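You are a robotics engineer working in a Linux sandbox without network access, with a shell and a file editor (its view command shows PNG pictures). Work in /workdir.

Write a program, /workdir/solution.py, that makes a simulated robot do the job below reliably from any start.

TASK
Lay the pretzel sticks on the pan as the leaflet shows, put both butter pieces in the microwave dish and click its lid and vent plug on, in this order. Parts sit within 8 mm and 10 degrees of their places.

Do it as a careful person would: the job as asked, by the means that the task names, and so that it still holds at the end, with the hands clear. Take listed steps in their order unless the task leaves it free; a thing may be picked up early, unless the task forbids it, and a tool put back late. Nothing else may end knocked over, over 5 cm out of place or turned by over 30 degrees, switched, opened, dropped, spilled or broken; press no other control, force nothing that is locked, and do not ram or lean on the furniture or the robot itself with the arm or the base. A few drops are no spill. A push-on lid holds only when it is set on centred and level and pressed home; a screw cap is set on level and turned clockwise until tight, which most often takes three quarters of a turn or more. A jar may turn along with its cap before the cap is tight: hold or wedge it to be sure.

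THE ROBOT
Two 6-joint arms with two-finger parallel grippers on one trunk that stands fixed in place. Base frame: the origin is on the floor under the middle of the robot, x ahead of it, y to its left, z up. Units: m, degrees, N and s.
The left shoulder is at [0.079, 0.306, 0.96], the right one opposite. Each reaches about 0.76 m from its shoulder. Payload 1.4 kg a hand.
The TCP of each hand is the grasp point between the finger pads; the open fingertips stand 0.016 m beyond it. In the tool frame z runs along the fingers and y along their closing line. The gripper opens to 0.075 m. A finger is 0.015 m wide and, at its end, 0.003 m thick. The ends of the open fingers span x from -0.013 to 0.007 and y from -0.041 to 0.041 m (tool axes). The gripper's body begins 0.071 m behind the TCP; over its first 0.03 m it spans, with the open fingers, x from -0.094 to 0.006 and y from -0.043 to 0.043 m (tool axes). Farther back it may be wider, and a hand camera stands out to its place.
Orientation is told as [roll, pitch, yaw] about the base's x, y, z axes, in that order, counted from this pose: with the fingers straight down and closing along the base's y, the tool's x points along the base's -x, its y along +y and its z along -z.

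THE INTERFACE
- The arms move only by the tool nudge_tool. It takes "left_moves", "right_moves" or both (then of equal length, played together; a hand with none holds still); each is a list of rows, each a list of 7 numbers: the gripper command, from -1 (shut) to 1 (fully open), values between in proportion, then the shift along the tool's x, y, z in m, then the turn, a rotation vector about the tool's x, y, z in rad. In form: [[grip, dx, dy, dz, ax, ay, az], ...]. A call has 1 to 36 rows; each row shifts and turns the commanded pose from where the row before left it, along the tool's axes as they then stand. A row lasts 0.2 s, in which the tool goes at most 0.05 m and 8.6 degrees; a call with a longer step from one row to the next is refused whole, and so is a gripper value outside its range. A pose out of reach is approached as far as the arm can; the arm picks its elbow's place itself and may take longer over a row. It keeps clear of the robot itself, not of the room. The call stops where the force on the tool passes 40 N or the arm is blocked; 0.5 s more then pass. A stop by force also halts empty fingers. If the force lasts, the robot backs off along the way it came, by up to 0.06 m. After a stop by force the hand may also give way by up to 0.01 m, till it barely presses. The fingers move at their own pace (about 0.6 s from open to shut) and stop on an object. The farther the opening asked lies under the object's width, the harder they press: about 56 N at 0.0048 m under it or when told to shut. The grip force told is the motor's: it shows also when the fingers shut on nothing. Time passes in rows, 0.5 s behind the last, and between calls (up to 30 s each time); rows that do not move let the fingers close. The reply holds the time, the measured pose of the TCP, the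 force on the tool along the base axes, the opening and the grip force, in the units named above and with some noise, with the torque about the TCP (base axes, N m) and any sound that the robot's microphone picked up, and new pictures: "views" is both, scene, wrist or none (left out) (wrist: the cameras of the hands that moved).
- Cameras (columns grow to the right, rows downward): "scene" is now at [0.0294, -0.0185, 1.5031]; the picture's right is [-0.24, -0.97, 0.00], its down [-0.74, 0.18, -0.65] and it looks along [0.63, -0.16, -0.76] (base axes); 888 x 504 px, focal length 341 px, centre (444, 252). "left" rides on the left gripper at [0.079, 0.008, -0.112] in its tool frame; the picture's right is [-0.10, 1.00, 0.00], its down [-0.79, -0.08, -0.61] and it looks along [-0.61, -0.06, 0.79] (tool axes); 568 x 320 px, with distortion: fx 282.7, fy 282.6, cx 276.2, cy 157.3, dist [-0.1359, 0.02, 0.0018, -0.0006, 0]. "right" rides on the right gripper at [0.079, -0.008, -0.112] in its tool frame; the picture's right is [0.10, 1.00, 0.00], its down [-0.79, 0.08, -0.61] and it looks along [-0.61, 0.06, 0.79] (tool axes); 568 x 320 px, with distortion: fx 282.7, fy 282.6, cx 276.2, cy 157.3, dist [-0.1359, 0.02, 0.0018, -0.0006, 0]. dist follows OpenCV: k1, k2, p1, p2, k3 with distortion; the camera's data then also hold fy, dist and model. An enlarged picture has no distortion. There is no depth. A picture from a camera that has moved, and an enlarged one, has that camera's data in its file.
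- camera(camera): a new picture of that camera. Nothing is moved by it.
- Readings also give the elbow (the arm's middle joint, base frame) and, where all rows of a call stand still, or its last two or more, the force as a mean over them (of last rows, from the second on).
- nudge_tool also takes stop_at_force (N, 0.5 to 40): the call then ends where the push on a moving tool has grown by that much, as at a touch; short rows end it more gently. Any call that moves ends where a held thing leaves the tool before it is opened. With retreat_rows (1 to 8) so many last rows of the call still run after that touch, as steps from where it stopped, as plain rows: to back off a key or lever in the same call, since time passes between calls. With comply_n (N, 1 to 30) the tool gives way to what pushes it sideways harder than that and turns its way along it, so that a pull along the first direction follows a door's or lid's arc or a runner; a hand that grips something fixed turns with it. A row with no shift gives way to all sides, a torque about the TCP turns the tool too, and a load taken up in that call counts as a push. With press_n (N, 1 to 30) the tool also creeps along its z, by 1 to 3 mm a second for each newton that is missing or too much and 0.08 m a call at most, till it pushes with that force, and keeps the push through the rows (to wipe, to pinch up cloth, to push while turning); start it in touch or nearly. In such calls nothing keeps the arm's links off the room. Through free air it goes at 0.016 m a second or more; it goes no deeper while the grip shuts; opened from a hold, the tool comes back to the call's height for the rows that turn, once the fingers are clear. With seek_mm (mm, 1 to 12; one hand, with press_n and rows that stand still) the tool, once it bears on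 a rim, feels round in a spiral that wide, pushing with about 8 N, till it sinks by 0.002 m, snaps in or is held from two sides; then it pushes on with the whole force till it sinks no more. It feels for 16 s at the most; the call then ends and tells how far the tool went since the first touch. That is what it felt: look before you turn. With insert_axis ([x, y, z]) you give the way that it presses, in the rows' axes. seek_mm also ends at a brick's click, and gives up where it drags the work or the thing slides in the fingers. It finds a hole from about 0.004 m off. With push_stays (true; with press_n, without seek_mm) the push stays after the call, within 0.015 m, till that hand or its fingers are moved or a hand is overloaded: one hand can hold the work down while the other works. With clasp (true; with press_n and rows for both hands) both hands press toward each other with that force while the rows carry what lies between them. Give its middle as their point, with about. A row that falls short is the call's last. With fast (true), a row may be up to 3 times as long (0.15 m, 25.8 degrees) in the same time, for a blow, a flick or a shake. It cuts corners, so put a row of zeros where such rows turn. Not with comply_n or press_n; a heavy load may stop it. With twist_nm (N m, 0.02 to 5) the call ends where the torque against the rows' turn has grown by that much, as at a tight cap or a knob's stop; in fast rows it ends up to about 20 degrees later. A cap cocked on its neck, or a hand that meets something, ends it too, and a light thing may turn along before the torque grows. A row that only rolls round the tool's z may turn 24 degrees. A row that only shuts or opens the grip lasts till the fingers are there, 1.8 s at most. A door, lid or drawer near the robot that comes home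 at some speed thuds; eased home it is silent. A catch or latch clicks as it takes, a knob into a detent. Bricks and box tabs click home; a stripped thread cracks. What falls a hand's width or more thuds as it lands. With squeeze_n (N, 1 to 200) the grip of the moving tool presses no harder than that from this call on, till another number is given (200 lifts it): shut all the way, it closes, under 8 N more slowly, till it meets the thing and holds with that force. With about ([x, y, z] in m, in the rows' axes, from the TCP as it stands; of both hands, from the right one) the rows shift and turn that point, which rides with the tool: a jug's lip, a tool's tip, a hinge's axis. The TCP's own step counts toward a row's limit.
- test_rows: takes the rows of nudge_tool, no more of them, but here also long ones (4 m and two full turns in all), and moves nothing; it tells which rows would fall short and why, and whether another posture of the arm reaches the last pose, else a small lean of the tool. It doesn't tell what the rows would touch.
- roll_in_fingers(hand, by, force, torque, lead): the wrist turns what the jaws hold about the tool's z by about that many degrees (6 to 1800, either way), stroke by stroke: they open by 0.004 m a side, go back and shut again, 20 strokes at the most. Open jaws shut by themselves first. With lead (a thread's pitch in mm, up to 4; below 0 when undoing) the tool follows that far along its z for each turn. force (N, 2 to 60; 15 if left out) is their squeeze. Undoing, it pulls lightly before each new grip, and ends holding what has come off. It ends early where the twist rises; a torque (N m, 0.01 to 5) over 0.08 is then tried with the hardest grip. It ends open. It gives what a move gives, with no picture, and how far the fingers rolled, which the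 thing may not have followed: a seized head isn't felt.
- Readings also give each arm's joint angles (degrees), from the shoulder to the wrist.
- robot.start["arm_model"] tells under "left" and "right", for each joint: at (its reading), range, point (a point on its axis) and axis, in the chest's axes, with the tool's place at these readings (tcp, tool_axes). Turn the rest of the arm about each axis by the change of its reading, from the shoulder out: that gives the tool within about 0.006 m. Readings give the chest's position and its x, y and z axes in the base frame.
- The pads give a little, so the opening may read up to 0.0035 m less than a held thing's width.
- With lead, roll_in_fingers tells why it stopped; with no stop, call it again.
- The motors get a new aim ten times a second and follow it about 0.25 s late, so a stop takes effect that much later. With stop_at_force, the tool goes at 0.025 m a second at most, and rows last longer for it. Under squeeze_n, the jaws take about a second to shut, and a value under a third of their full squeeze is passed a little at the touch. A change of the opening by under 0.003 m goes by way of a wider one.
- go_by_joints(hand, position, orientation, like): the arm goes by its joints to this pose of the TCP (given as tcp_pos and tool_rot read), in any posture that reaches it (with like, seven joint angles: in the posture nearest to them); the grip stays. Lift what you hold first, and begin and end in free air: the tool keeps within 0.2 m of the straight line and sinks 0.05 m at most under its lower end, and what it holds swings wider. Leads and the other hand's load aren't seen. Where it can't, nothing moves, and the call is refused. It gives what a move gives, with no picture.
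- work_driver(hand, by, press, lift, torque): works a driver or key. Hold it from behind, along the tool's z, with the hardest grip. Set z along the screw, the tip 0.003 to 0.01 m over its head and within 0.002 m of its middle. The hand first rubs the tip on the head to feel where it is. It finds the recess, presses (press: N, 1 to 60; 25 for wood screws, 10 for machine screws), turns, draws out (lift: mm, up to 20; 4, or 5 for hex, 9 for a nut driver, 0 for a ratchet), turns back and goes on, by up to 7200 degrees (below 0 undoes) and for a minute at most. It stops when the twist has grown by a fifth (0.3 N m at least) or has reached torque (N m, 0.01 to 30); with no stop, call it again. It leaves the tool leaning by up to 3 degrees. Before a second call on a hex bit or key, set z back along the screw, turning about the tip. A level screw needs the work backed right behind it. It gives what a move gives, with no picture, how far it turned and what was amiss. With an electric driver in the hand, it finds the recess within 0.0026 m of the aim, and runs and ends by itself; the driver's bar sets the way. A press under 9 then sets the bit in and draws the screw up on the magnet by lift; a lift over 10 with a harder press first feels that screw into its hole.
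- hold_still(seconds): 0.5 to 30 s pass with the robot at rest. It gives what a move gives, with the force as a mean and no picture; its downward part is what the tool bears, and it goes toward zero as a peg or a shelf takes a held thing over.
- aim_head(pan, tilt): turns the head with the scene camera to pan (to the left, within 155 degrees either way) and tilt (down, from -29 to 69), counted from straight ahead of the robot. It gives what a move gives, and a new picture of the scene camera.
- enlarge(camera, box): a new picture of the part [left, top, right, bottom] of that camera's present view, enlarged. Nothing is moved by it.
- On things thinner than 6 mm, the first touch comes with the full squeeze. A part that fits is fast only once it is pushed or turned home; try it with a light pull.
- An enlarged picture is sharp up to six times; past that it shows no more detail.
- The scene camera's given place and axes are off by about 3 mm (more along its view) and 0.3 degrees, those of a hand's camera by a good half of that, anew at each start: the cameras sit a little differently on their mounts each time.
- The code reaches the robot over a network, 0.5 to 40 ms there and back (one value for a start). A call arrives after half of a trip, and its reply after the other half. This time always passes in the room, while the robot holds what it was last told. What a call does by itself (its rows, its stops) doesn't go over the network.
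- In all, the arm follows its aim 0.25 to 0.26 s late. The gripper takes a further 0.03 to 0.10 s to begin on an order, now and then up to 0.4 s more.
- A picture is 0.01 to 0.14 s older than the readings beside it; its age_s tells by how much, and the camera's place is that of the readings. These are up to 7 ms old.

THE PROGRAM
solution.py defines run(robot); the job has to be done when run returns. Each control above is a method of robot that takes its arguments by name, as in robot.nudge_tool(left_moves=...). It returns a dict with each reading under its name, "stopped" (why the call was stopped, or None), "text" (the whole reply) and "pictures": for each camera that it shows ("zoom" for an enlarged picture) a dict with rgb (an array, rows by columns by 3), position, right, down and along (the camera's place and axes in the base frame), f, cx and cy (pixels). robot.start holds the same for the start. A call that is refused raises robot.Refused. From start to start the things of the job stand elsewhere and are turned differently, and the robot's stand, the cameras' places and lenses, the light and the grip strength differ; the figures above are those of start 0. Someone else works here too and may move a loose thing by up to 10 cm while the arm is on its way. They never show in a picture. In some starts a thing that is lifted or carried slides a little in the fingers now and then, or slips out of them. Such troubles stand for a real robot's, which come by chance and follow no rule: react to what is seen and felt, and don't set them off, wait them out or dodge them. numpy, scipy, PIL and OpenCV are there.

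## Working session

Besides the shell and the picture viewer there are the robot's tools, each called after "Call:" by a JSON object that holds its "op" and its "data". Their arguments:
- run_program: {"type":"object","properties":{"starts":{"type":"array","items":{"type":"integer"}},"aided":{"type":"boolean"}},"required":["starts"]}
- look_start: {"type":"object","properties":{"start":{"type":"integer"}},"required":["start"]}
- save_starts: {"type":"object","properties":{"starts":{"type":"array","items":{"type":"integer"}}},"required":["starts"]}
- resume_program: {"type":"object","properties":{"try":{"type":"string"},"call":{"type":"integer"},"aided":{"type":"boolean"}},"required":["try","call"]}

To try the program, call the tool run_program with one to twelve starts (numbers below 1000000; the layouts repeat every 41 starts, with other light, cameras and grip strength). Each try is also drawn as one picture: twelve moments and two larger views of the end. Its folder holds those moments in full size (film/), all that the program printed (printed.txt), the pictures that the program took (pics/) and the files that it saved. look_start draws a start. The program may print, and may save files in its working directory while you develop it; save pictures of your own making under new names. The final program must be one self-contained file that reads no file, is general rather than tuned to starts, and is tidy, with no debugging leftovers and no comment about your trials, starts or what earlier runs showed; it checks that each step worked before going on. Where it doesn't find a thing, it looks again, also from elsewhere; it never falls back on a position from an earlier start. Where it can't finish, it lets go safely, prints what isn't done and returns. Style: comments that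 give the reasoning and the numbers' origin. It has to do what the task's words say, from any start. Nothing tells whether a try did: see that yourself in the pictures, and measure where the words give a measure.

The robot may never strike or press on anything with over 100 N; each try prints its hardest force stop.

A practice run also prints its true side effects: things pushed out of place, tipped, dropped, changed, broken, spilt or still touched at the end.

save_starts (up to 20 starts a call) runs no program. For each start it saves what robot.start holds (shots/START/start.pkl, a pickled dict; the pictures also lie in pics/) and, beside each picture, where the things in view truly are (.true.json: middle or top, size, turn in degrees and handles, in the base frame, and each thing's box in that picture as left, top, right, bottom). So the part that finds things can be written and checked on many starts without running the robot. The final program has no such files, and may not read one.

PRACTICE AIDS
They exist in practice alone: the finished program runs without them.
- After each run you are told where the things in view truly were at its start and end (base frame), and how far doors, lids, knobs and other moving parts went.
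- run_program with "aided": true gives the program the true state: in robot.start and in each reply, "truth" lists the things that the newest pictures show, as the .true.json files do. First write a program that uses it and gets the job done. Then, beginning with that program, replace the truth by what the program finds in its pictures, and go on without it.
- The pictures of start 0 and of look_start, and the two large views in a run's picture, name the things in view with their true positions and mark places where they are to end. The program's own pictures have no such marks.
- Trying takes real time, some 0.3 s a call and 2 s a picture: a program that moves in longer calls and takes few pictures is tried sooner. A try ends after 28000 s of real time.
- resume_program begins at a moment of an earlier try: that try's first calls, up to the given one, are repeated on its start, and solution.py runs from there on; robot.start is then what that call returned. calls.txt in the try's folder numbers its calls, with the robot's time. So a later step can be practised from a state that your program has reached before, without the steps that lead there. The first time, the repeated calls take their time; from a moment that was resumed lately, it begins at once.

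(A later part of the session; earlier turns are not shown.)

```bash
cd /workdir && cat src/20_shapes.py
```

```text
# ---------------------------------------------------------------------------------------------
# The things.  Their sizes are measured on the parts, in enlarged pictures.
# ---------------------------------------------------------------------------------------------

TABLE = 0.725                       # height of the table top
STICK_RADIUS = 0.0115               # a stick's axis lies this far above what it rests on
FLUTE_PITCH = 0.041
PAN_FLOOR = 0.004
BUTTER_HALF = 0.016                 # half the side of the square cross-section
DISH_FLOOR, DISH_RIM = 0.004, 0.046
DIVIDER = 0.030                     # from the dish's middle, along its x axis
LID_TOP, LID_PLATE = 0.010, 0.003   # the plate's top face over the lid's foot; its thickness
KNOB_RADIUS, KNOB_TOP = 0.016, 0.015
HEAD_RADIUS, HEAD_HALF = 0.011, 0.0065
STEM_RADIUS, STEM_LENGTH = 0.005, 0.010

# How an edge shows: where the thing's own colour ends, as any step, as a step down or up in
# brightness going outward, or as a thin bright line.
OUTLINE, CREASE, BRIGHT, DARK, LINE = range(5)


def edge_rows(points, along, outward, look):
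    """Edge points as rows: place (3), direction (3), outward direction (3), look."""
    columns = [np.broadcast_to(part, np.shape(points)) for part in (points, along, outward)]
    return np.hstack(columns + [np.full((len(points), 1), look)])


def straight(a, b, outward, look, step=0.004):
    a, b = np.array(a, float), np.array(b, float)
    count = max(2, int(norm(b - a) / step))
    return edge_rows(a + np.outer((np.arange(count) + 0.5) / count, b - a), unit(b - a), outward, look)


def rectangle(half_x, half_y, z, corner, look, step=0.005):
    """A level rectangle without its corners, which are rounded."""
    x, y = half_x - corner, half_y - corner
    return np.vstack([side for s in (-1, 1) for side in (
        straight((-x, s * half_y, z), (x, s * half_y, z), (0, s, 0), look, step),
        straight((s * half_x, -y, z), (s * half_x, y, z), (s, 0, 0), look, step * 0.6))])


def circle(radius, z, look, count=40):
    angles = np.arange(count) * 2 * math.pi / count
    outward = np.c_[np.cos(angles), np.sin(angles), np.zeros(count)]
    return edge_rows(radius * outward + z * UP, np.cross(UP, outward), outward, look)


def box_edges(box, eye, step=0.004, creases=True):
    """An edge is outline if one of its two faces is turned to the eye, a crease if both are."""
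    eye, axes, rows = box.local(eye), np.eye(3), []
    for i, j, k in ((0, 1, 2), (1, 2, 0), (2, 0, 1)):
        for a, b in itertools.product((-1, 1), repeat=2):
            facing = int(a * eye[i] > box.half[i]) + int(b * eye[j] > box.half[j])
            if facing == 1 or (facing == 2 and creases):
                outward = a * axes[i] + b * axes[j]
                middle, reach = box.pose[:3, 3] + outward * box.half, 0.92 * axes[k] * box.half
                rows.append(straight(middle - reach, middle + reach, outward,
                                     OUTLINE if facing == 1 else CREASE, step))
    return np.vstack(rows)


def cylinder_edges(radius, low, high, chamfer, eye):
    """Outline of a chamfered cylinder about z: in each direction across the view, its farthest point."""
    view = unit(eye - (low + high) / 2 * UP)
    across = unit(np.cross(view, UP + 1e-6))
    angles = (np.arange(48) + 0.5) * math.pi / 24
    outward = np.outer(np.cos(angles), across) + np.outer(np.sin(angles), np.cross(view, across))
    outward += view * radius / norm(eye)            # the rays that graze it fan out from the eye
    end = np.abs(outward[:, 2]) > norm(outward[:, :2], axis=1)
    z = np.where(outward[:, 2] > 0, high - chamfer * ~end, low + chamfer * ~end)
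    points = unit(outward * (1, 1, 0)) * (radius - chamfer * end)[:, None] + np.outer(z, UP)
    sides = [straight(s * radius * across + (low + chamfer) * UP, s * radius * across + (high - chamfer) * UP,
                      s * across, CREASE, 0.0018) for s in (-1, 1)]
    return np.vstack([edge_rows(points, np.cross(view, outward), outward, CREASE)] + sides)


def walls(half_x, half_y, thickness, height):
    return [wall for s in (-1, 1) for wall in (
        Box.between((-half_x, s * half_y, 0), (half_x, s * (half_y - thickness), height)),
        Box.between((s * half_x, -half_y, 0), (s * (half_x - thickness), half_y, height)))]


class Thing:
    """A thing with its estimated pose; x runs along its long side.

    colour: (log R/G, log G/B) with the pan's grey as zero; tint: how far that varies over it.
    face: its top as a rounded rectangle: half length, half width, corner radius, z.
    foot: how far its origin lies above what it rests on.
    period: the turn about z after which it looks and serves the same.
    roughness: how far a fitted pose may be off because the edge model is not exact, in
    mm across the view, mm along the view and degrees.  softness: by what share its width may be off.
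    least_quality: of a fit that shows it to be there.  chance: how well its edges match where it isn't.
    """
    name, count, solids = "", 1, ()
    colour, tint = (0.0, 0.0), 0.06
    foot, period = 0.0, math.pi
    roughness, softness, least_quality, chance = (0.15, 0.3, 0.12), 0.0, 0.3, 0.1

    def __init__(self, pose):
        self.pose = pose            # in the base frame, or in the tool frame while held
        self.holder = None

    @property
    def place(self):
        return self.pose if self.holder is None else self.holder.pose @ self.pose

    @property
    def centre(self):
        return self.place[:3, 3]

    def boxes(self):
        place = self.place
        return [solid.at(place) for solid in self.solids]

    def edges(self, eye):
        return box_edges(self.solids[0], eye)

    def off(self, pose):
        """How far it is from that pose: (distance, angle)."""
        local = inv(pose) @ self.place
        yaw = (yaw_of(local) + self.period / 2) % self.period - self.period / 2
        return norm(local[:3, 3]), math.hypot(yaw, tilt_of(local))

    def shows_as(self, find, view):
        """Whether its ends show where those of the find do, within the head camera's error."""
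        reach = self.face[0] - self.face[2]
        own, other = (view.slide(apply(thing.pose, [(-reach, 0, self.face[3]), (reach, 0, self.face[3])]), TABLE)
                      for thing in (self, find))
        return min(norm(own - ends, axis=1).mean() for ends in (other, other[::-1])) < 0.007


class Pan(Thing):
    name, tint, face = "pan", 0.09, (0.154, 0.093, 0.016, 0.0174)
    ridges = (np.arange(8) - 3.5) * FLUTE_PITCH
    flutes = [flat(x + FLUTE_PITCH / 2, 0, PAN_FLOOR + STICK_RADIUS, math.pi / 2) for x in ridges[:-1]]
    solids = ([Box.between((-0.15, -0.088, 0), (0.15, 0.088, PAN_FLOOR))] + walls(0.1525, 0.091, 0.006, 0.018)
              + [Box.between((x - 0.0025, -0.085, 0), (x + 0.0025, 0.085, 0.013)) for x in ridges])
    lines = np.vstack([rectangle(0.1542, 0.0928, 0.0174, 0.02, OUTLINE, 0.006)] + [
        straight((x + s * 0.0022, -0.07, 0.0132), (x + s * 0.0022, 0.07, 0.0132), (s, 0, 0), BRIGHT, 0.012)
        for x in ridges[1:-1] for s in (-1, 1)])

    def edges(self, eye):
        return self.lines


class Dish(Thing):
    name, colour, tint = "dish", (0.09, 0.13), 0.09
    face, roughness = (0.1023, 0.0353, 0.007, DISH_RIM), (0.25, 0.6, 0.25)
    solids = [Box.between((-0.103, -0.036, 0), (0.103, 0.036, DISH_FLOOR))] + walls(0.103, 0.036, 0.002, DISH_RIM)
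    rim = rectangle(0.1023, 0.0353, DISH_RIM - 0.0004, 0.008, LINE, 0.004)

    def edges(self, eye):
        foot = rectangle(0.1025, 0.0355, 0.001, 0.008, OUTLINE)
        foot = foot[((eye - foot[:, :3]) * foot[:, 6:9]).sum(1) > 0]
        return np.vstack([self.rim, foot])


class DoughBoard(Thing):
    name, colour, tint = "dough board", (0.11, 0.17), 0.13
    face, roughness = (0.1675, 0.09, 0.003, 0.014), (0.6, 1.5, 0.4)
    solids = [Box.between((-0.1675, -0.09, 0), (0.1675, 0.09, 0.014))]

    def edges(self, eye):
        return rectangle(0.167, 0.0895, 0.0135, 0.008, BRIGHT, 0.007)


class ButterBoard(Thing):
    name, colour = "butter board", (0.02, 0.03)
    face, roughness = (0.1175, 0.029, 0.001, 0.006), (0.4, 1.0, 0.4)
    solids = [Box.between((-0.1175, -0.029, 0), (0.1175, 0.029, 0.006))]

    def edges(self, eye):
        return box_edges(self.solids[0], eye, 0.005, creases=False)


class Part(Thing):
    """A thing to be picked up.

    spots: where the leaflets show it, as poses on the pan, dish or lid.
    sole: points on its underside.  width: between the fingers.  weight: N.
    squeeze: the limit on the fingers' force, N.
    grip_zone: the fingers' lowest corner goes down to the first z; the part ends at the second.
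    pitches: of the hand; pitching it outward adds reach, until the camera meets the table at 40 degrees.
    offsets: how far from the middle, along x, it may be gripped.
    aspects: turns of the part after which it can be gripped alike, though it doesn't serve alike.
    leans: by what angles about x the fingers may be off square to it as they take it or let go.
    swings: by what angles it may pivot between the pads.
    sink: how far under its place it is aimed, so that the hand feels whether it gets down.
    play: by how much the aim is shifted if it doesn't.
    """
    pitches, offsets, aspects = np.arange(-30, 41, 5) * DEG, (0.0,), ((0, 0, 0),)
    leans, swings, weight, sink, play = (0.0,), (0.0,), 0.0, 0.0, 0.0015

    @property
    def shown_width(self):
        """Between the fingers, dough and butter get narrower all along."""
        return min(self.width, self.holder.gap + 0.0002) if self.holder else self.width

    @property
    def pivot(self):
        """Where on its x axis the pads hold it."""
        return apply(inv(self.pose), PAD)[0]

    def swung(self, angle):
        """Its pose in the tool frame after pivoting by that angle."""
        point = frame(apply(self.pose, (self.pivot, 0, sum(self.grip_zone) / 2)))
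        return point @ frame(rotation=turn((0, angle, 0))) @ inv(point) @ self.pose

    @property
    def hang(self):
        """How far its end may sink if it pivots: little if it is balanced, else nearly by its length."""
        angle = min(max(self.swings), np.interp(abs(self.pivot), (0.004, 0.015), (20 * DEG, 60 * DEG)))
        return (self.face[0] + abs(self.pivot)) * math.sin(angle)


def sole(half_x, half_y, z):
    return Box(frame((0, 0, z)), (half_x, half_y, 0)).grid(0.002)


class Stick(Part):
    """A rope of dough, 27 mm wide and 23 mm high, with a shallow spiral groove."""
    face, foot = (0.0725, 0.0135, 0.013, 0.0), STICK_RADIUS
    roughness, softness, least_quality = (0.7, 4.0, 2.0), 0.1, 0.19
    solids, sole = [Box(frame(), (0.060, 0, 0), 0.0125)], sole(0.062, 0.002, -STICK_RADIUS)
    # The dough springs back from 7 N and dents under more; the fingers pass their limit by up to 4 N.
    width, squeeze, weight, grip_zone = 0.0265, 3, 0.5, (-0.007, 0.007)
    offsets, leans, swings = np.arange(-3, 4) * 0.015, np.arange(-3, 4) * 8 * DEG, np.arange(-7, 8) * 12 * DEG

    def edges(self, eye):
        # Scaled by its semi-axes, it is a capsule of radius 1.
        scale = np.array([0.0135, self.shown_width / 2, 0.0112])
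        eye = eye / scale
        across = unit(np.cross(eye, (1, 0, 0)))
        angles, rows = np.linspace(-1.3, 1.3, 11), []
        for s in (-1, 1):
            end = np.array([s * 0.059, 0, 0]) / scale
            rows.append(straight(s * across - end, s * across + end, s * across, OUTLINE, 0.32))
            view = unit(eye - end)
            outward = np.outer(np.cos(angles), s * np.cross(across, view)) + np.outer(np.sin(angles), across)
            rows.append(edge_rows(end + outward, np.cross(view, outward), outward, OUTLINE))
        return np.vstack(rows) * np.r_[np.tile(scale, 3), 1]

    def off(self, pose):
        local = inv(pose) @ self.place
        return norm(local[:3, 3]), math.acos(min(1, abs(local[0, 0])))


class SaltedStick(Stick):
    name, count, colour, spots = "salted stick", 4, (0.09, 0.19), Pan.flutes[0::2]


class RyeStick(Stick):
    name, count, colour, spots = "rye stick", 3, (0.19, 0.29), Pan.flutes[1::2]


class Butter(Part):
    colour, tint = (0.09, 0.38), 0.08
    foot, roughness, softness, least_quality = BUTTER_HALF, (0.45, 1.2, 0.6), 0.04, 0.25
    # It dents at 16 N; a limit under 8 N also makes the fingers meet it slowly.
    width, squeeze, grip_zone = 2 * BUTTER_HALF, 7.8, (-0.002, BUTTER_HALF)
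    leans, swings, sink, play = np.arange(-2, 3) * 3 * DEG, np.arange(-3, 4) * 10 * DEG, 0.002, 0.002

    def edges(self, eye):
        return box_edges(Box(frame(), (self.face[0], self.shown_width / 2, BUTTER_HALF)), eye)


class WholeButter(Butter):
    name, weight, face = "whole butter stick", 1.1, (0.06, BUTTER_HALF, 0.001, BUTTER_HALF)
    solids, sole = [Box(frame(), (0.06, BUTTER_HALF, BUTTER_HALF))], sole(0.059, 0.015, -BUTTER_HALF)
    offsets = np.arange(-2, 3) * 0.015
    spots = [flat(-0.036, 0, DISH_FLOOR + BUTTER_HALF)]


class HalfButter(Butter):
    name, weight, face = "half butter stick", 0.55, (0.03, BUTTER_HALF, 0.001, BUTTER_HALF)
    solids, sole = [Box(frame(), (0.03, BUTTER_HALF, BUTTER_HALF))], sole(0.029, 0.015, -BUTTER_HALF)
    offsets = np.arange(-1, 2) * 0.015
    spots = [flat(0.066, 0, DISH_FLOOR + BUTTER_HALF)]


class Lid(Part):
    """The origin is the middle of the plate's top face, under the knob."""
    name, colour, tint = "lid", (-0.6, -0.36), 0.25
    face, foot, sole = (0.106, 0.039, 0.001, 0.0), LID_TOP, sole(0.106, 0.039, -LID_TOP)
    plate = Box.between((-0.106, -0.039, -LID_PLATE), (0.106, 0.039, 0))
    solids = [plate, Box.between((-0.098, -0.031, -LID_TOP), (0.098, 0.031, 0)),
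              Box.between((-0.0125, -0.0125, 0), (0.0125, 0.0125, KNOB_TOP))]
    width, squeeze, weight, grip_zone = 2 * KNOB_RADIUS, 40, 0.5, (0.0025, KNOB_TOP)
    aspects = np.outer(np.arange(12) * 15 * DEG, UP)    # the knob is round
    pitches, offsets = np.r_[Part.pitches, 43 * DEG], (0.0, -0.005)     # it lies farthest of all
    spots = [flat(0, 0, DISH_RIM + LID_PLATE)]

    def edges(self, eye):
        return np.vstack([box_edges(Lid.plate, eye, creases=False), circle(0.0055, KNOB_TOP, DARK, 24)])


class ClosedDish(Thing):
    """The dish once its lid has clicked on: the two move as one, and it is the lid that shows."""
    name, colour, tint, face, edges, foot = "closed dish", Lid.colour, Lid.tint, Lid.face, Lid.edges, DISH_RIM + LID_PLATE
    solids = Lid.solids + [Box.between((-0.103, -0.036, -foot), (0.103, 0.036, 0))]


class Plug(Part):
    """The origin is the middle of the head; the stem points along -z."""
    name, colour, tint = "vent plug", (0.02, 0.05), 0.07
    face, foot, period = (0.012, 0.012, 0.012, 0.001), HEAD_HALF + STEM_LENGTH, 15 * DEG
    roughness, least_quality, chance = (0.15, 1.5, 2.0), 0.5, 0.42
    solids = [Box(frame(), (0.004, 0.004, 0), HEAD_HALF),
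              Box(frame((0, 0, -HEAD_HALF - STEM_LENGTH / 2)), (0, 0, 0), STEM_RADIUS)]
    sole = sole(0.002, 0.002, -foot)
    width, squeeze, grip_zone, play = 2 * HEAD_RADIUS, 30, (-0.0045, HEAD_HALF), 0.001
    # One that has fallen over is stood up by pitching the hand between taking and leaving it.
    pitches, aspects = np.arange(-45, 66, 5) * DEG, ((0, 0, 0), (math.pi, 0, 0))
    swings = np.arange(-8, 10) * 20 * DEG
    spots = [flat(0, 0, KNOB_TOP + HEAD_HALF + 0.0015)]

    def edges(self, eye):
        """Its white sides take on the colour of what is near, so any step counts as an edge."""
        def hidden(rows, radius, low, high):
            points = rows[:, None, :3] + np.arange(0.001, 0.03, 0.001)[:, None] * unit(eye - rows[:, :3])[:, None]
            return ((norm(points[..., :2], axis=2) < radius + 0.0005) & (points[..., 2] > low) & (points[..., 2] < high)).any(1)

        head, stem = (HEAD_RADIUS, -HEAD_HALF, HEAD_HALF), (STEM_RADIUS, -self.foot, -HEAD_HALF)
        rim = circle(HEAD_RADIUS - 0.0006, math.copysign(HEAD_HALF - 0.0006, eye[2]), CREASE)
        upper = np.vstack([cylinder_edges(*head, 0.0012, eye), rim[rim[:, 6:9] @ unit(eye) > 0.3]])
        lower = cylinder_edges(*stem, 0.0012, eye)
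        return np.vstack([upper[~hidden(upper, *stem)], lower[~hidden(lower, *head)]])

    def off(self, pose):
        local = inv(pose) @ self.place
        return norm(local[:3, 3]), tilt_of(local)

    def stances(self, view, ground):
        """The poses in which it could show where it does: on its stem, on its head, on both, or on its side."""
        return [flat(*view.slide(self.centre, ground + height), yaw) @ frame(rotation=turn((0, tilt * DEG, 0)))
                for tilt, height, turns in ((0, self.foot, 1), (180, HEAD_HALF, 1), (64, 0.0125, 8), (90, HEAD_RADIUS, 8))
                for yaw in np.arange(turns) * 2 * math.pi / turns]


# A finger is a wedge.  From the tip back, in the tool frame: z, x of its slanted edge, thickness.
# Its straight edge, on the camera's side, runs at FINGER_BACK.
FINGER = np.array([(16, -7, 4.0), (10, -11.5, 5.2), (2, -17.5, 6.5), (-8, -24, 8.4), (-18, -30, 11.8),
                   (-30, -37, 17.0), (-45, -55, 22.5), (-60, -88, 25.0)]) * MM
FINGER_BACK = 0.005
TIP = FINGER[0, 0]
PAD = (-0.003, 0, 0.009)            # the middle of the part of a pad that does the holding


class Fingers(Thing):
    """The fingers as their own camera sees them; that tells how the camera sits on its mount."""
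    roughness = (0.15, 0.5, 1.0)

    def edges(self, eye):
        rows = []
        for s in (-1, 1):
            face = s * self.holder.gap / 2
            inner = [(FINGER_BACK - MM, face, TIP)] + [(x, face, z) for z, x, _ in FINGER[:5]]
            outer = [(FINGER_BACK, face + s * thickness, z) for z, _, thickness in FINGER[:5]]
            for line, outward in ((inner, (-1, -s, 1)), (outer, (0, s, 0))):
                rows += [straight(a, b, outward, DARK, 0.0015) for a, b in zip(line, line[1:])]
        return np.vstack(rows)


def furniture(corner):
    """The fixed obstacles, placed from the table's front left corner; the tall ones are a little oversize."""
    spans = [((0.0, 0.0, 0.6), (0.8, -2.0, TABLE)),             # the table
             ((0.035, -0.620, TABLE), (0.081, -0.666, 0.738)),  # the plug's rest, which is fixed to it
             ((0.332, -0.337, 1.018), (0.9, -2.0, 1.12)),       # the shelf that overhangs it
             ((0.040, -0.980, TABLE), (0.31, -1.6, 0.775)),     # the rack to the right, with its slats
             ((0.205, -0.980, TABLE), (0.29, -1.6, 0.860)),     # its gabled boards: shoulders
             ((0.205, -1.020, TABLE), (0.29, -1.6, 0.950))]     # and peaks
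    return [Box.between(low, high).at(flat(*corner, 0)) for low, high in spans]


def ground_under(points, supports):
    """Height of the topmost solid at each point's x and y."""
    heights, middle = np.full(len(points), TABLE), points.mean(0)
    for box in supports:
        if box.distance(middle) < 0.13:
            inside = box.distance(np.c_[points[:, :2], np.full(len(points), box.pose[2, 3])]) <= 0
            heights[inside] = np.maximum(heights[inside], box.top)
    return heights


def resting(kind, x, y, yaw, supports):
    """The pose in which a part comes to rest there: its sole on the lowest plane that clears the ground."""
    ground = ground_under(apply(flat(x, y, TABLE, yaw), kind.sole), supports)
    height, rise_x, rise_y = ground.max(), 0, 0
    if np.ptp(ground) > 0 and kind is not Plug:
        corners = np.array([(1, *corner, level) for level in np.unique(ground)
                            for corner in cv2.convexHull(np.float32(kind.sole[ground == level, :2]))[:, 0]])
        sideways = 0 if issubclass(kind, Stick) else 0.7
        height, rise_x, rise_y = linprog([1, 0, 0], A_ub=-corners[:, :3], b_ub=-corners[:, 3],
                                         bounds=[(0, 2), (-0.7, 0.7), (-sideways, sideways)]).x
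    return flat(x, y, height + kind.foot, yaw) @ frame(rotation=turn(np.arctan((rise_y, -rise_x, 0))))
```

```bash
cd /workdir && cat src/30_estimate.py
```

```text
# ---------------------------------------------------------------------------------------------
# Pictures, edge fitting and the filter
# ---------------------------------------------------------------------------------------------

def tones(rgb):
    """(log G, log R/G, log G/B).  Shade changes only the first, a colour cast shifts the others."""
    logs = np.log(np.asarray(rgb, np.float32) + 8)      # the 8 keeps grain in dark pixels small
    return np.stack([logs[..., 1], logs[..., 0] - logs[..., 1], logs[..., 1] - logs[..., 2]], -1)


def likeness(rgb, colour, tint):
    """How near the pixels are to a colour (the last two of the tones), 0 to 1.

    An overexposed channel may truly be as bright as the others ask.  That counts the less, the
    more it takes, and less again for pure white, which could be anything.
    """
    levels = np.log(rgb + 8) - np.float32([colour[0], 0, -colour[1]])
    lift = (levels.max(-1, keepdims=True) - levels) * np.clip((rgb - 240) / 10, 0, 1)
    plain, lifted = (np.exp(-0.5 * (np.diff(values) ** 2).sum(-1) / tint ** 2) for values in (levels, levels + lift))
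    return np.maximum(plain, lifted * np.exp(-0.5 * (lift.max(-1) / 0.3) ** 2) * np.clip((255 - rgb.min(-1)) / 30, 0.5, 1))


def given_pose(picture):
    axes = np.c_[picture["right"], picture["down"], picture["along"]]
    return frame(picture["position"], Rotation.from_matrix(axes).as_matrix())


class View:
    """A picture and the camera (the head or an arm, unmoved since) that took it."""

    def __init__(self, picture, camera):
        self.camera, self.given = camera, given_pose(picture)
        self.rgb = cv2.GaussianBlur(np.asarray(picture["rgb"], np.float32), (0, 0), 0.7)
        self.focal = np.array([picture["f"], picture.get("fy", picture["f"])])
        self.middle = np.array([picture["cx"], picture["cy"]]) - 0.5    # arrays count pixel centres
        self.distortion = picture.get("dist", np.zeros(5))
        self.refresh()
        self.free = np.ones(self.rgb.shape[:2], np.float32)
        for corners in camera.blinds():
            hull = cv2.convexHull(self.project(corners).round().astype(np.int32))
            cv2.fillConvexPoly(self.free, hull, 0)
        margin = 1 + 2 * int(self.focal[0] * 0.012)                     # 1.5 mm at the fingertips
        self.free = cv2.erode(self.free, np.ones((margin, margin)))

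    def refresh(self):
        self.pose = self.camera.eye(self.given)
        self.eye = self.pose[:3, 3]

    def project(self, points):
        local = (np.asarray(points) - self.eye) @ self.pose[:3, :3]
        x, y = np.moveaxis(np.clip(local[..., :2] / np.maximum(local[..., 2:], MM), -2, 2), -1, 0)
        k1, k2, p1, p2, k3 = self.distortion
        r2 = x * x + y * y
        gain = 1 + r2 * (k1 + r2 * (k2 + r2 * k3))
        return np.stack([x * gain + 2 * p1 * x * y + p2 * (r2 + 2 * x * x),
                         y * gain + 2 * p2 * x * y + p1 * (r2 + 2 * y * y)], -1) * self.focal + self.middle

    @staticmethod
    def sample(image, pixels):
        """Values at a two-dimensional array of pixels; NaN outside the picture."""
        pixels = pixels.astype(np.float32)
        return cv2.remap(image, pixels[..., 0], pixels[..., 1], cv2.INTER_LINEAR,
                         borderMode=cv2.BORDER_CONSTANT, borderValue=(math.nan,) * 4)

    def slide(self, points, height):
        """The points at that height which show in the same pixels."""
        return self.eye + (points - self.eye) * (height - self.eye[2]) / (points[..., 2:] - self.eye[2])


def match_edges(view, thing, looks, pixels, normals, window):
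    """Search across each model edge for the real one: (offset in pixels, weight, was it in view)."""
    reach = math.ceil(2.5 * window.max()) + 4
    offsets = np.arange(-reach, reach + 0.1, 0.5)
    line = pixels[:, None] + offsets[None, :, None] * normals[:, None]
    along = (normals[:, ::-1] * (1, -1))[:, None]
    profile = sum(view.sample(view.rgb, line + k * along) for k in (-1.5, 0, 1.5)) / 3
    free = np.isfinite(profile[..., 0])
    if not isinstance(thing, Fingers):
        free &= view.sample(view.free, line) > 0.5
    profile = np.nan_to_num(profile)

    def at(values, shift):
        return values[:, 6 + shift:values.shape[1] - 6 + shift]

    # Steps count relative to the local brightness.  Shadows make steps in brightness alone, so
    # steps in colour count double.
    level = (profile[..., 1] * free).sum(1, keepdims=True) / (free.sum(1, keepdims=True) + 1) + 15
    step = (at(profile, -2) - at(profile, 2)) / level[..., None]
    drop = step.mean(2)
    change = np.sqrt(drop ** 2 + 4 * ((step - drop[..., None]) ** 2).sum(2))
    grey = profile.mean(2)
    ridge = (2 * at(grey, 0) - at(grey, -4) - at(grey, 4)) / level
    looks = looks[:, None]
    strength = np.maximum(np.select([looks == BRIGHT, looks == DARK, looks == LINE], [drop, -drop, ridge], change), 0)
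    own, pale = (likeness(profile, np.multiply(thing.colour, share) + view.camera.cast, thing.tint) for share in (1, 0.55))
    glaring = 0.6 * pale * (profile[..., 1] > 160)
    trust = np.where(looks == OUTLINE, np.sqrt(at(np.maximum(own, glaring), -5)) * (1 - 0.7 * at(own, 5)), 1)
    trust = trust * at(free, -5) * at(free, 5) * strength ** 2 / (strength ** 2 + np.where(looks == OUTLINE, 0.08, 0.04) ** 2)

    before, here, after = strength[:, :-2], strength[:, 1:-1], strength[:, 2:]
    peak = (here >= before) & (here > after)
    exact = offsets[7:-7] + np.clip(0.25 * (before - after) / np.minimum(before - 2 * here + after, -1e-9), -0.5, 0.5)
    score = peak * trust[:, 1:-1] * np.exp(-0.5 * (exact / window[:, None]) ** 2)
    best = np.arange(len(pixels)), score.argmax(1)
    centre = len(offsets) // 2
    return exact[best], score[best], free[:, centre - 5] & free[:, centre + 5]


class Fit:
    """A thing's edge model fitted to a view, starting at `start` with the covariance `prior`.

    twist: from the start to the fitted pose; information: what the edges alone tell of it;
    seen: how many edge points were in view; quality: their mean weight, 0 to 1;
    merit: grows with the length of outline matched in the picture, to compare different starts.
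    """

    def __init__(self, view, thing, start, prior, screens=()):
        values, vectors = np.linalg.eigh(prior)
        root = vectors * np.sqrt(np.maximum(values, 0))
        self.twist, self.information, self.pull = np.zeros(6), np.zeros((6, 6)), np.zeros(6)
        self.pose, self.seen, self.quality, self.merit, self.surprise = start, 0, 0.0, 0.0, 0.0
        scale = view.focal[0] / norm(start[:3, 3] - view.eye)
        finest = max(1.0, 1.6 * thing.roughness[0] * MM * scale)
        widest, rounds_left = 22.0, 3
        while rounds_left:
            edges = thing.edges(apply(inv(self.pose), view.eye))
            points = apply(self.pose, edges[:, :3])
            shown = np.ones(len(edges), bool)
            for screen in screens:
                shown &= ~screen.hides(points, view.eye)
            if shown.sum() < 8:
                self.seen, self.quality, self.merit = 0, 0.0, 0.0
                return
            edges, points, rotation = edges[shown], points[shown], self.pose[:3, :3]
            pixels = view.project(points)
            flow = np.stack([view.project(points + 1e-5 * axis) - pixels for axis in np.eye(3)], 2) / 1e-5
            along, outward = (np.einsum("nij,nj->ni", flow, edges[:, k:k + 3] @ rotation.T) for k in (3, 6))
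            normals = unit(along)[:, ::-1] * (1, -1)
            normals *= np.where((normals * outward).sum(1) < 0, -1, 1)[:, None]
            push = np.einsum("ni,nij->nj", normals, flow)
            slope = np.hstack([push, np.cross(points - self.pose[:3, 3], push)])
            # The search begins as wide as the pose is uncertain and narrows round by round.
            window = np.minimum(np.maximum(1.3 * norm(slope @ root, axis=1), 2 * finest), widest)
            offset, weight, in_view = match_edges(view, thing, edges[:, 9], pixels, normals, window)
            self.seen = int(in_view.sum())
            self.quality = weight[in_view].sum() / max(self.seen, 1)
            self.merit = ((weight - thing.chance) * norm(along, axis=1) / norm(edges[:, 3:6], axis=1))[in_view].sum() * MM
            if window.max() > 4 * finest and isinstance(thing, Pan):
                weight = weight * (edges[:, 9] == OUTLINE)      # one ridge looks like the next
            weighted = slope * (weight / window ** 2)[:, None]
            if thing.softness:      # what a change of its width can explain tells nothing of its pose
                swell = push @ rotation[:, 1] * edges[:, 1] * thing.softness
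                share = swell * weight / window ** 2
                weighted -= np.outer(share, share @ slope) / (1 + share @ swell)
            self.information = slope.T @ weighted
            self.pull = weighted.T @ (offset + slope @ self.twist)
            whitened = np.linalg.solve(root.T @ self.information @ root + np.eye(6), root.T @ self.pull)
            self.twist, self.surprise = root @ whitened, norm(whitened)
            self.pose = twisted(start, self.twist)
            rounds_left -= widest <= finest
            widest = max(finest, 0.7 * window.max())

    def evidence(self, prior):
        """Log likelihood of the fit under that covariance, but for a constant."""
        blend = np.eye(6) + self.information @ prior
        return 0.5 * (self.pull @ prior @ np.linalg.solve(blend, self.pull) - np.linalg.slogdet(blend)[1])


NUDGED = spread((3, 3, 0), (0, 0, 2))       # on the table
SLID = spread((5, 0, 4), (0, 6, 0))         # between the pads, in the tool frame


class World:
    """The things on the table, and a Kalman filter over their poses and the robot's errors."""

    def __init__(self):
        # What to look for, in this order: each find may rest on those before it.
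        self.kinds = [Pan, DoughBoard, Dish, ButterBoard, Lid, WholeButter, HalfButter, SaltedStick, RyeStick, Plug]
        self.things, self.fixed, self.corner = [], [], None
        self.lost = []          # things that turned out not to be where they were thought to be
        self.mishaps = []       # poses of the tool at which a grip or a shove came to nothing
        self.slots, self.covariance = {}, np.zeros((0, 0))

    def forget(self, owner):
        if owner in self.slots:
            gone = self.slots.pop(owner)
            self.covariance = np.delete(np.delete(self.covariance, gone, 0), gone, 1)
            self.slots = {key: slot - len(gone) * (slot[0] > gone[0]) for key, slot in self.slots.items()}

    def lose(self, thing):
        self.forget(thing)
        self.things.remove(thing)
        self.lost.append(thing)

    def fasten(self, part):
        """The lid or the plug has clicked home, so it is no longer a thing of its own."""
        merged = (Dish, Butter, Lid) if isinstance(part, Lid) else Plug
        self.kinds = [kind for kind in self.kinds if not issubclass(kind, merged)]
        for thing in self.all(merged):
            self.lose(thing)
        if isinstance(part, Lid):
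            self.kinds.insert(0, ClosedDish)
            self.things.append(ClosedDish(flat(*part.centre[:2], TABLE + ClosedDish.foot, yaw_of(part.pose))))
            self.enter(self.things[-1], spread((3, 3, 0.3), (0.2, 0.2, 2)))
        else:
            self.one(ClosedDish).solids = ClosedDish.solids + [solid.at(Plug.spots[0]) for solid in Plug.solids]

    def enter(self, owner, deviations):
        """Start estimating the owner's errors afresh."""
        self.forget(owner)
        slot = self.slots[owner] = len(self.covariance) + np.arange(len(deviations))
        self.covariance = np.pad(self.covariance, (0, len(deviations)))
        self.covariance[slot, slot] = np.square(deviations)

    def loosen(self, thing, deviations):
        """Allow for the thing having shifted by so much."""
        slot = self.slots[thing]
        self.covariance[slot, slot] += np.square(deviations)

    def fade(self, slot, keep, deviations):
        """Let errors that hold only near one posture decay towards their general spread."""
        self.covariance[slot] *= keep
        self.covariance[:, slot] *= keep
        self.covariance[slot, slot] += (1 - keep ** 2) * np.square(deviations)

    def all(self, kind):
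        return [thing for thing in self.things if isinstance(thing, kind)]

    def one(self, kind):
        if not self.all(kind):
            raise Setback(f"the {kind.name} is not to be seen")
        return self.all(kind)[0]

    def screens(self, thing):
        """What may hide parts of the thing."""
        return [box for other in self.all(Part) if other is not thing and norm(other.centre - thing.centre) < 0.3
                for box in other.boxes()]

    def observe(self, view, thing, least_quality=None):
        """Fit the thing in the view and, if it is there, learn from it.  Tells whether it is."""
        view.refresh()
        place = thing.place
        # How each estimated error shifts the thing relative to the camera.
        effect = np.zeros((6, len(self.covariance)))
        effect[:, self.slots[thing]] = np.eye(6) if thing.holder is None else axes_of(thing.holder.pose)
        if thing.holder is not None:
            effect[:, self.slots[thing.holder]] += thing.holder.effect_on_tool(place[:3, 3])
        effect[:, self.slots[view.camera]] -= view.camera.effect_on_view(view, place[:3, 3])
        across, deep, angle = np.hypot(thing.roughness, view.camera.roughness)
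        ray = unit(place[:3, 3] - view.eye)
        noise = np.diag(spread(across, (angle, angle, angle / 3)) ** 2)
        noise[:3, :3] += np.outer(ray, ray) * (deep * MM) ** 2
        prior = effect @ self.covariance @ effect.T + noise
        # The thing may have been nudged, or have slid in the fingers; the fit tells whether it has.
        slack = NUDGED if thing.holder is None else SLID * isinstance(thing, Part)
        shift = effect[:, self.slots[thing]] * slack
        wider = prior + shift @ shift.T
        fit = Fit(view, thing, place, wider, self.screens(thing))
        if fit.seen < 20 or fit.quality < (least_quality or thing.least_quality) or fit.surprise > 5:
            return False
        if fit.evidence(wider) > fit.evidence(prior) + 2:
            self.loosen(thing, slack)
            prior = wider
        shared = self.covariance @ effect.T
        gain = shared @ inv(np.eye(6) + fit.information @ prior)
        self.covariance -= gain @ fit.information @ shared.T
        self.covariance = (self.covariance + self.covariance.T) / 2
        change = gain @ fit.pull
        for owner, slot in self.slots.items():
            if isinstance(owner, Thing):
                owner.pose = twisted(owner.pose, change[slot])
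            else:
                owner.correct(change[slot])
        view.refresh()
        return True

    def other_poses(self, part, head):
        """Where else the part may be.

        A held one may have swung.  Of a lying one, the head camera can't tell whether it is up on
        something or on the table behind that, and of the plug hardly which way up it is.
        """
        if part.holder:
            return [part.holder.pose @ part.swung(angle) for angle in part.swings if angle]
        supports = self.fixed[1:2] + [box for other in self.things if other is not part for box in other.boxes()]
        if isinstance(part, Plug):
            sight = head.wide.slide(part.centre, TABLE + np.arange(0.005, 0.08, 0.005)[:, None])
            return [pose for ground in {TABLE, *ground_under(sight, supports)} for pose in part.stances(head.wide, ground)]
        poses = [flat(*head.wide.slide(part.centre, TABLE + part.foot + height), yaw_of(part.pose))
                 for height in np.arange(0, 0.055, 0.007)]
        return [pose for pose in poses
                if pose[2, 3] - part.foot < ground_under(apply(pose, part.sole), supports).max() + 0.004]

    def reconsider(self, view, part, head):
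        """Move the estimate to one of those other poses if it fits the view clearly better."""
        view.refresh()
        rivals = [other for other in self.all(type(part)) if other is not part]
        prior = np.diag(spread((3, 3, 2), (2, 2, 15) if isinstance(part, Plug) else (4, 4, 3)) ** 2)
        if part.holder:
            slack = axes_of(part.holder.pose) * np.hypot(SLID / 2, spread(0.7, 1))
            prior = slack @ slack.T
        fits = [Fit(view, part, start, prior, self.screens(part)) for start in [part.place] + self.other_poses(part, head)]
        best = max((fit for fit in fits if fit is fits[0] or all(rival.off(fit.pose)[0] > 0.02 for rival in rivals)),
                   key=lambda fit: 1.25 * fit.merit + 4 if fit is fits[0] else fit.merit)
        if best is not fits[0] and best.quality > part.least_quality + 0.08:
            part.pose = inv(part.holder.pose) @ best.pose if part.holder else best.pose
            self.enter(part, np.hypot(SLID / 2, spread(0.7, 1)) if part.holder else spread(3, 3))


class Head:
    """The scene camera.  From 0.9 m away it only guides the hands' cameras, hence its roughness."""
    roughness = (1.2, 12.0, 1.5)

    def __init__(self, robot, world):
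        self.robot, self.error, self.cast = robot, np.zeros(6), np.zeros(2)
        world.enter(self, spread((3.5, 3, 5), 0.3))     # the stated error of its mount

    def correct(self, change):
        self.error += change

    def eye(self, given):
        return twisted(given, self.error)

    def effect_on_view(self, view, point):
        return lever(point - view.eye)

    def blinds(self):
        return []

    def aim(self, pan, tilt):
        self.wide = View(self.robot.aim_head(pan=pan, tilt=tilt)["pictures"]["scene"], self)

    def zoom(self, points):
        """An enlarged view that holds these points."""
        self.wide.refresh()
        pixels = np.clip(self.wide.project(points), 0, np.array(self.wide.rgb.shape[1::-1]) - 1)
        box = [int(value) for value in (*pixels.min(0), *pixels.max(0) + 1)]
        return View(self.robot.enlarge(camera="scene", box=box)["pictures"]["zoom"], self)
```

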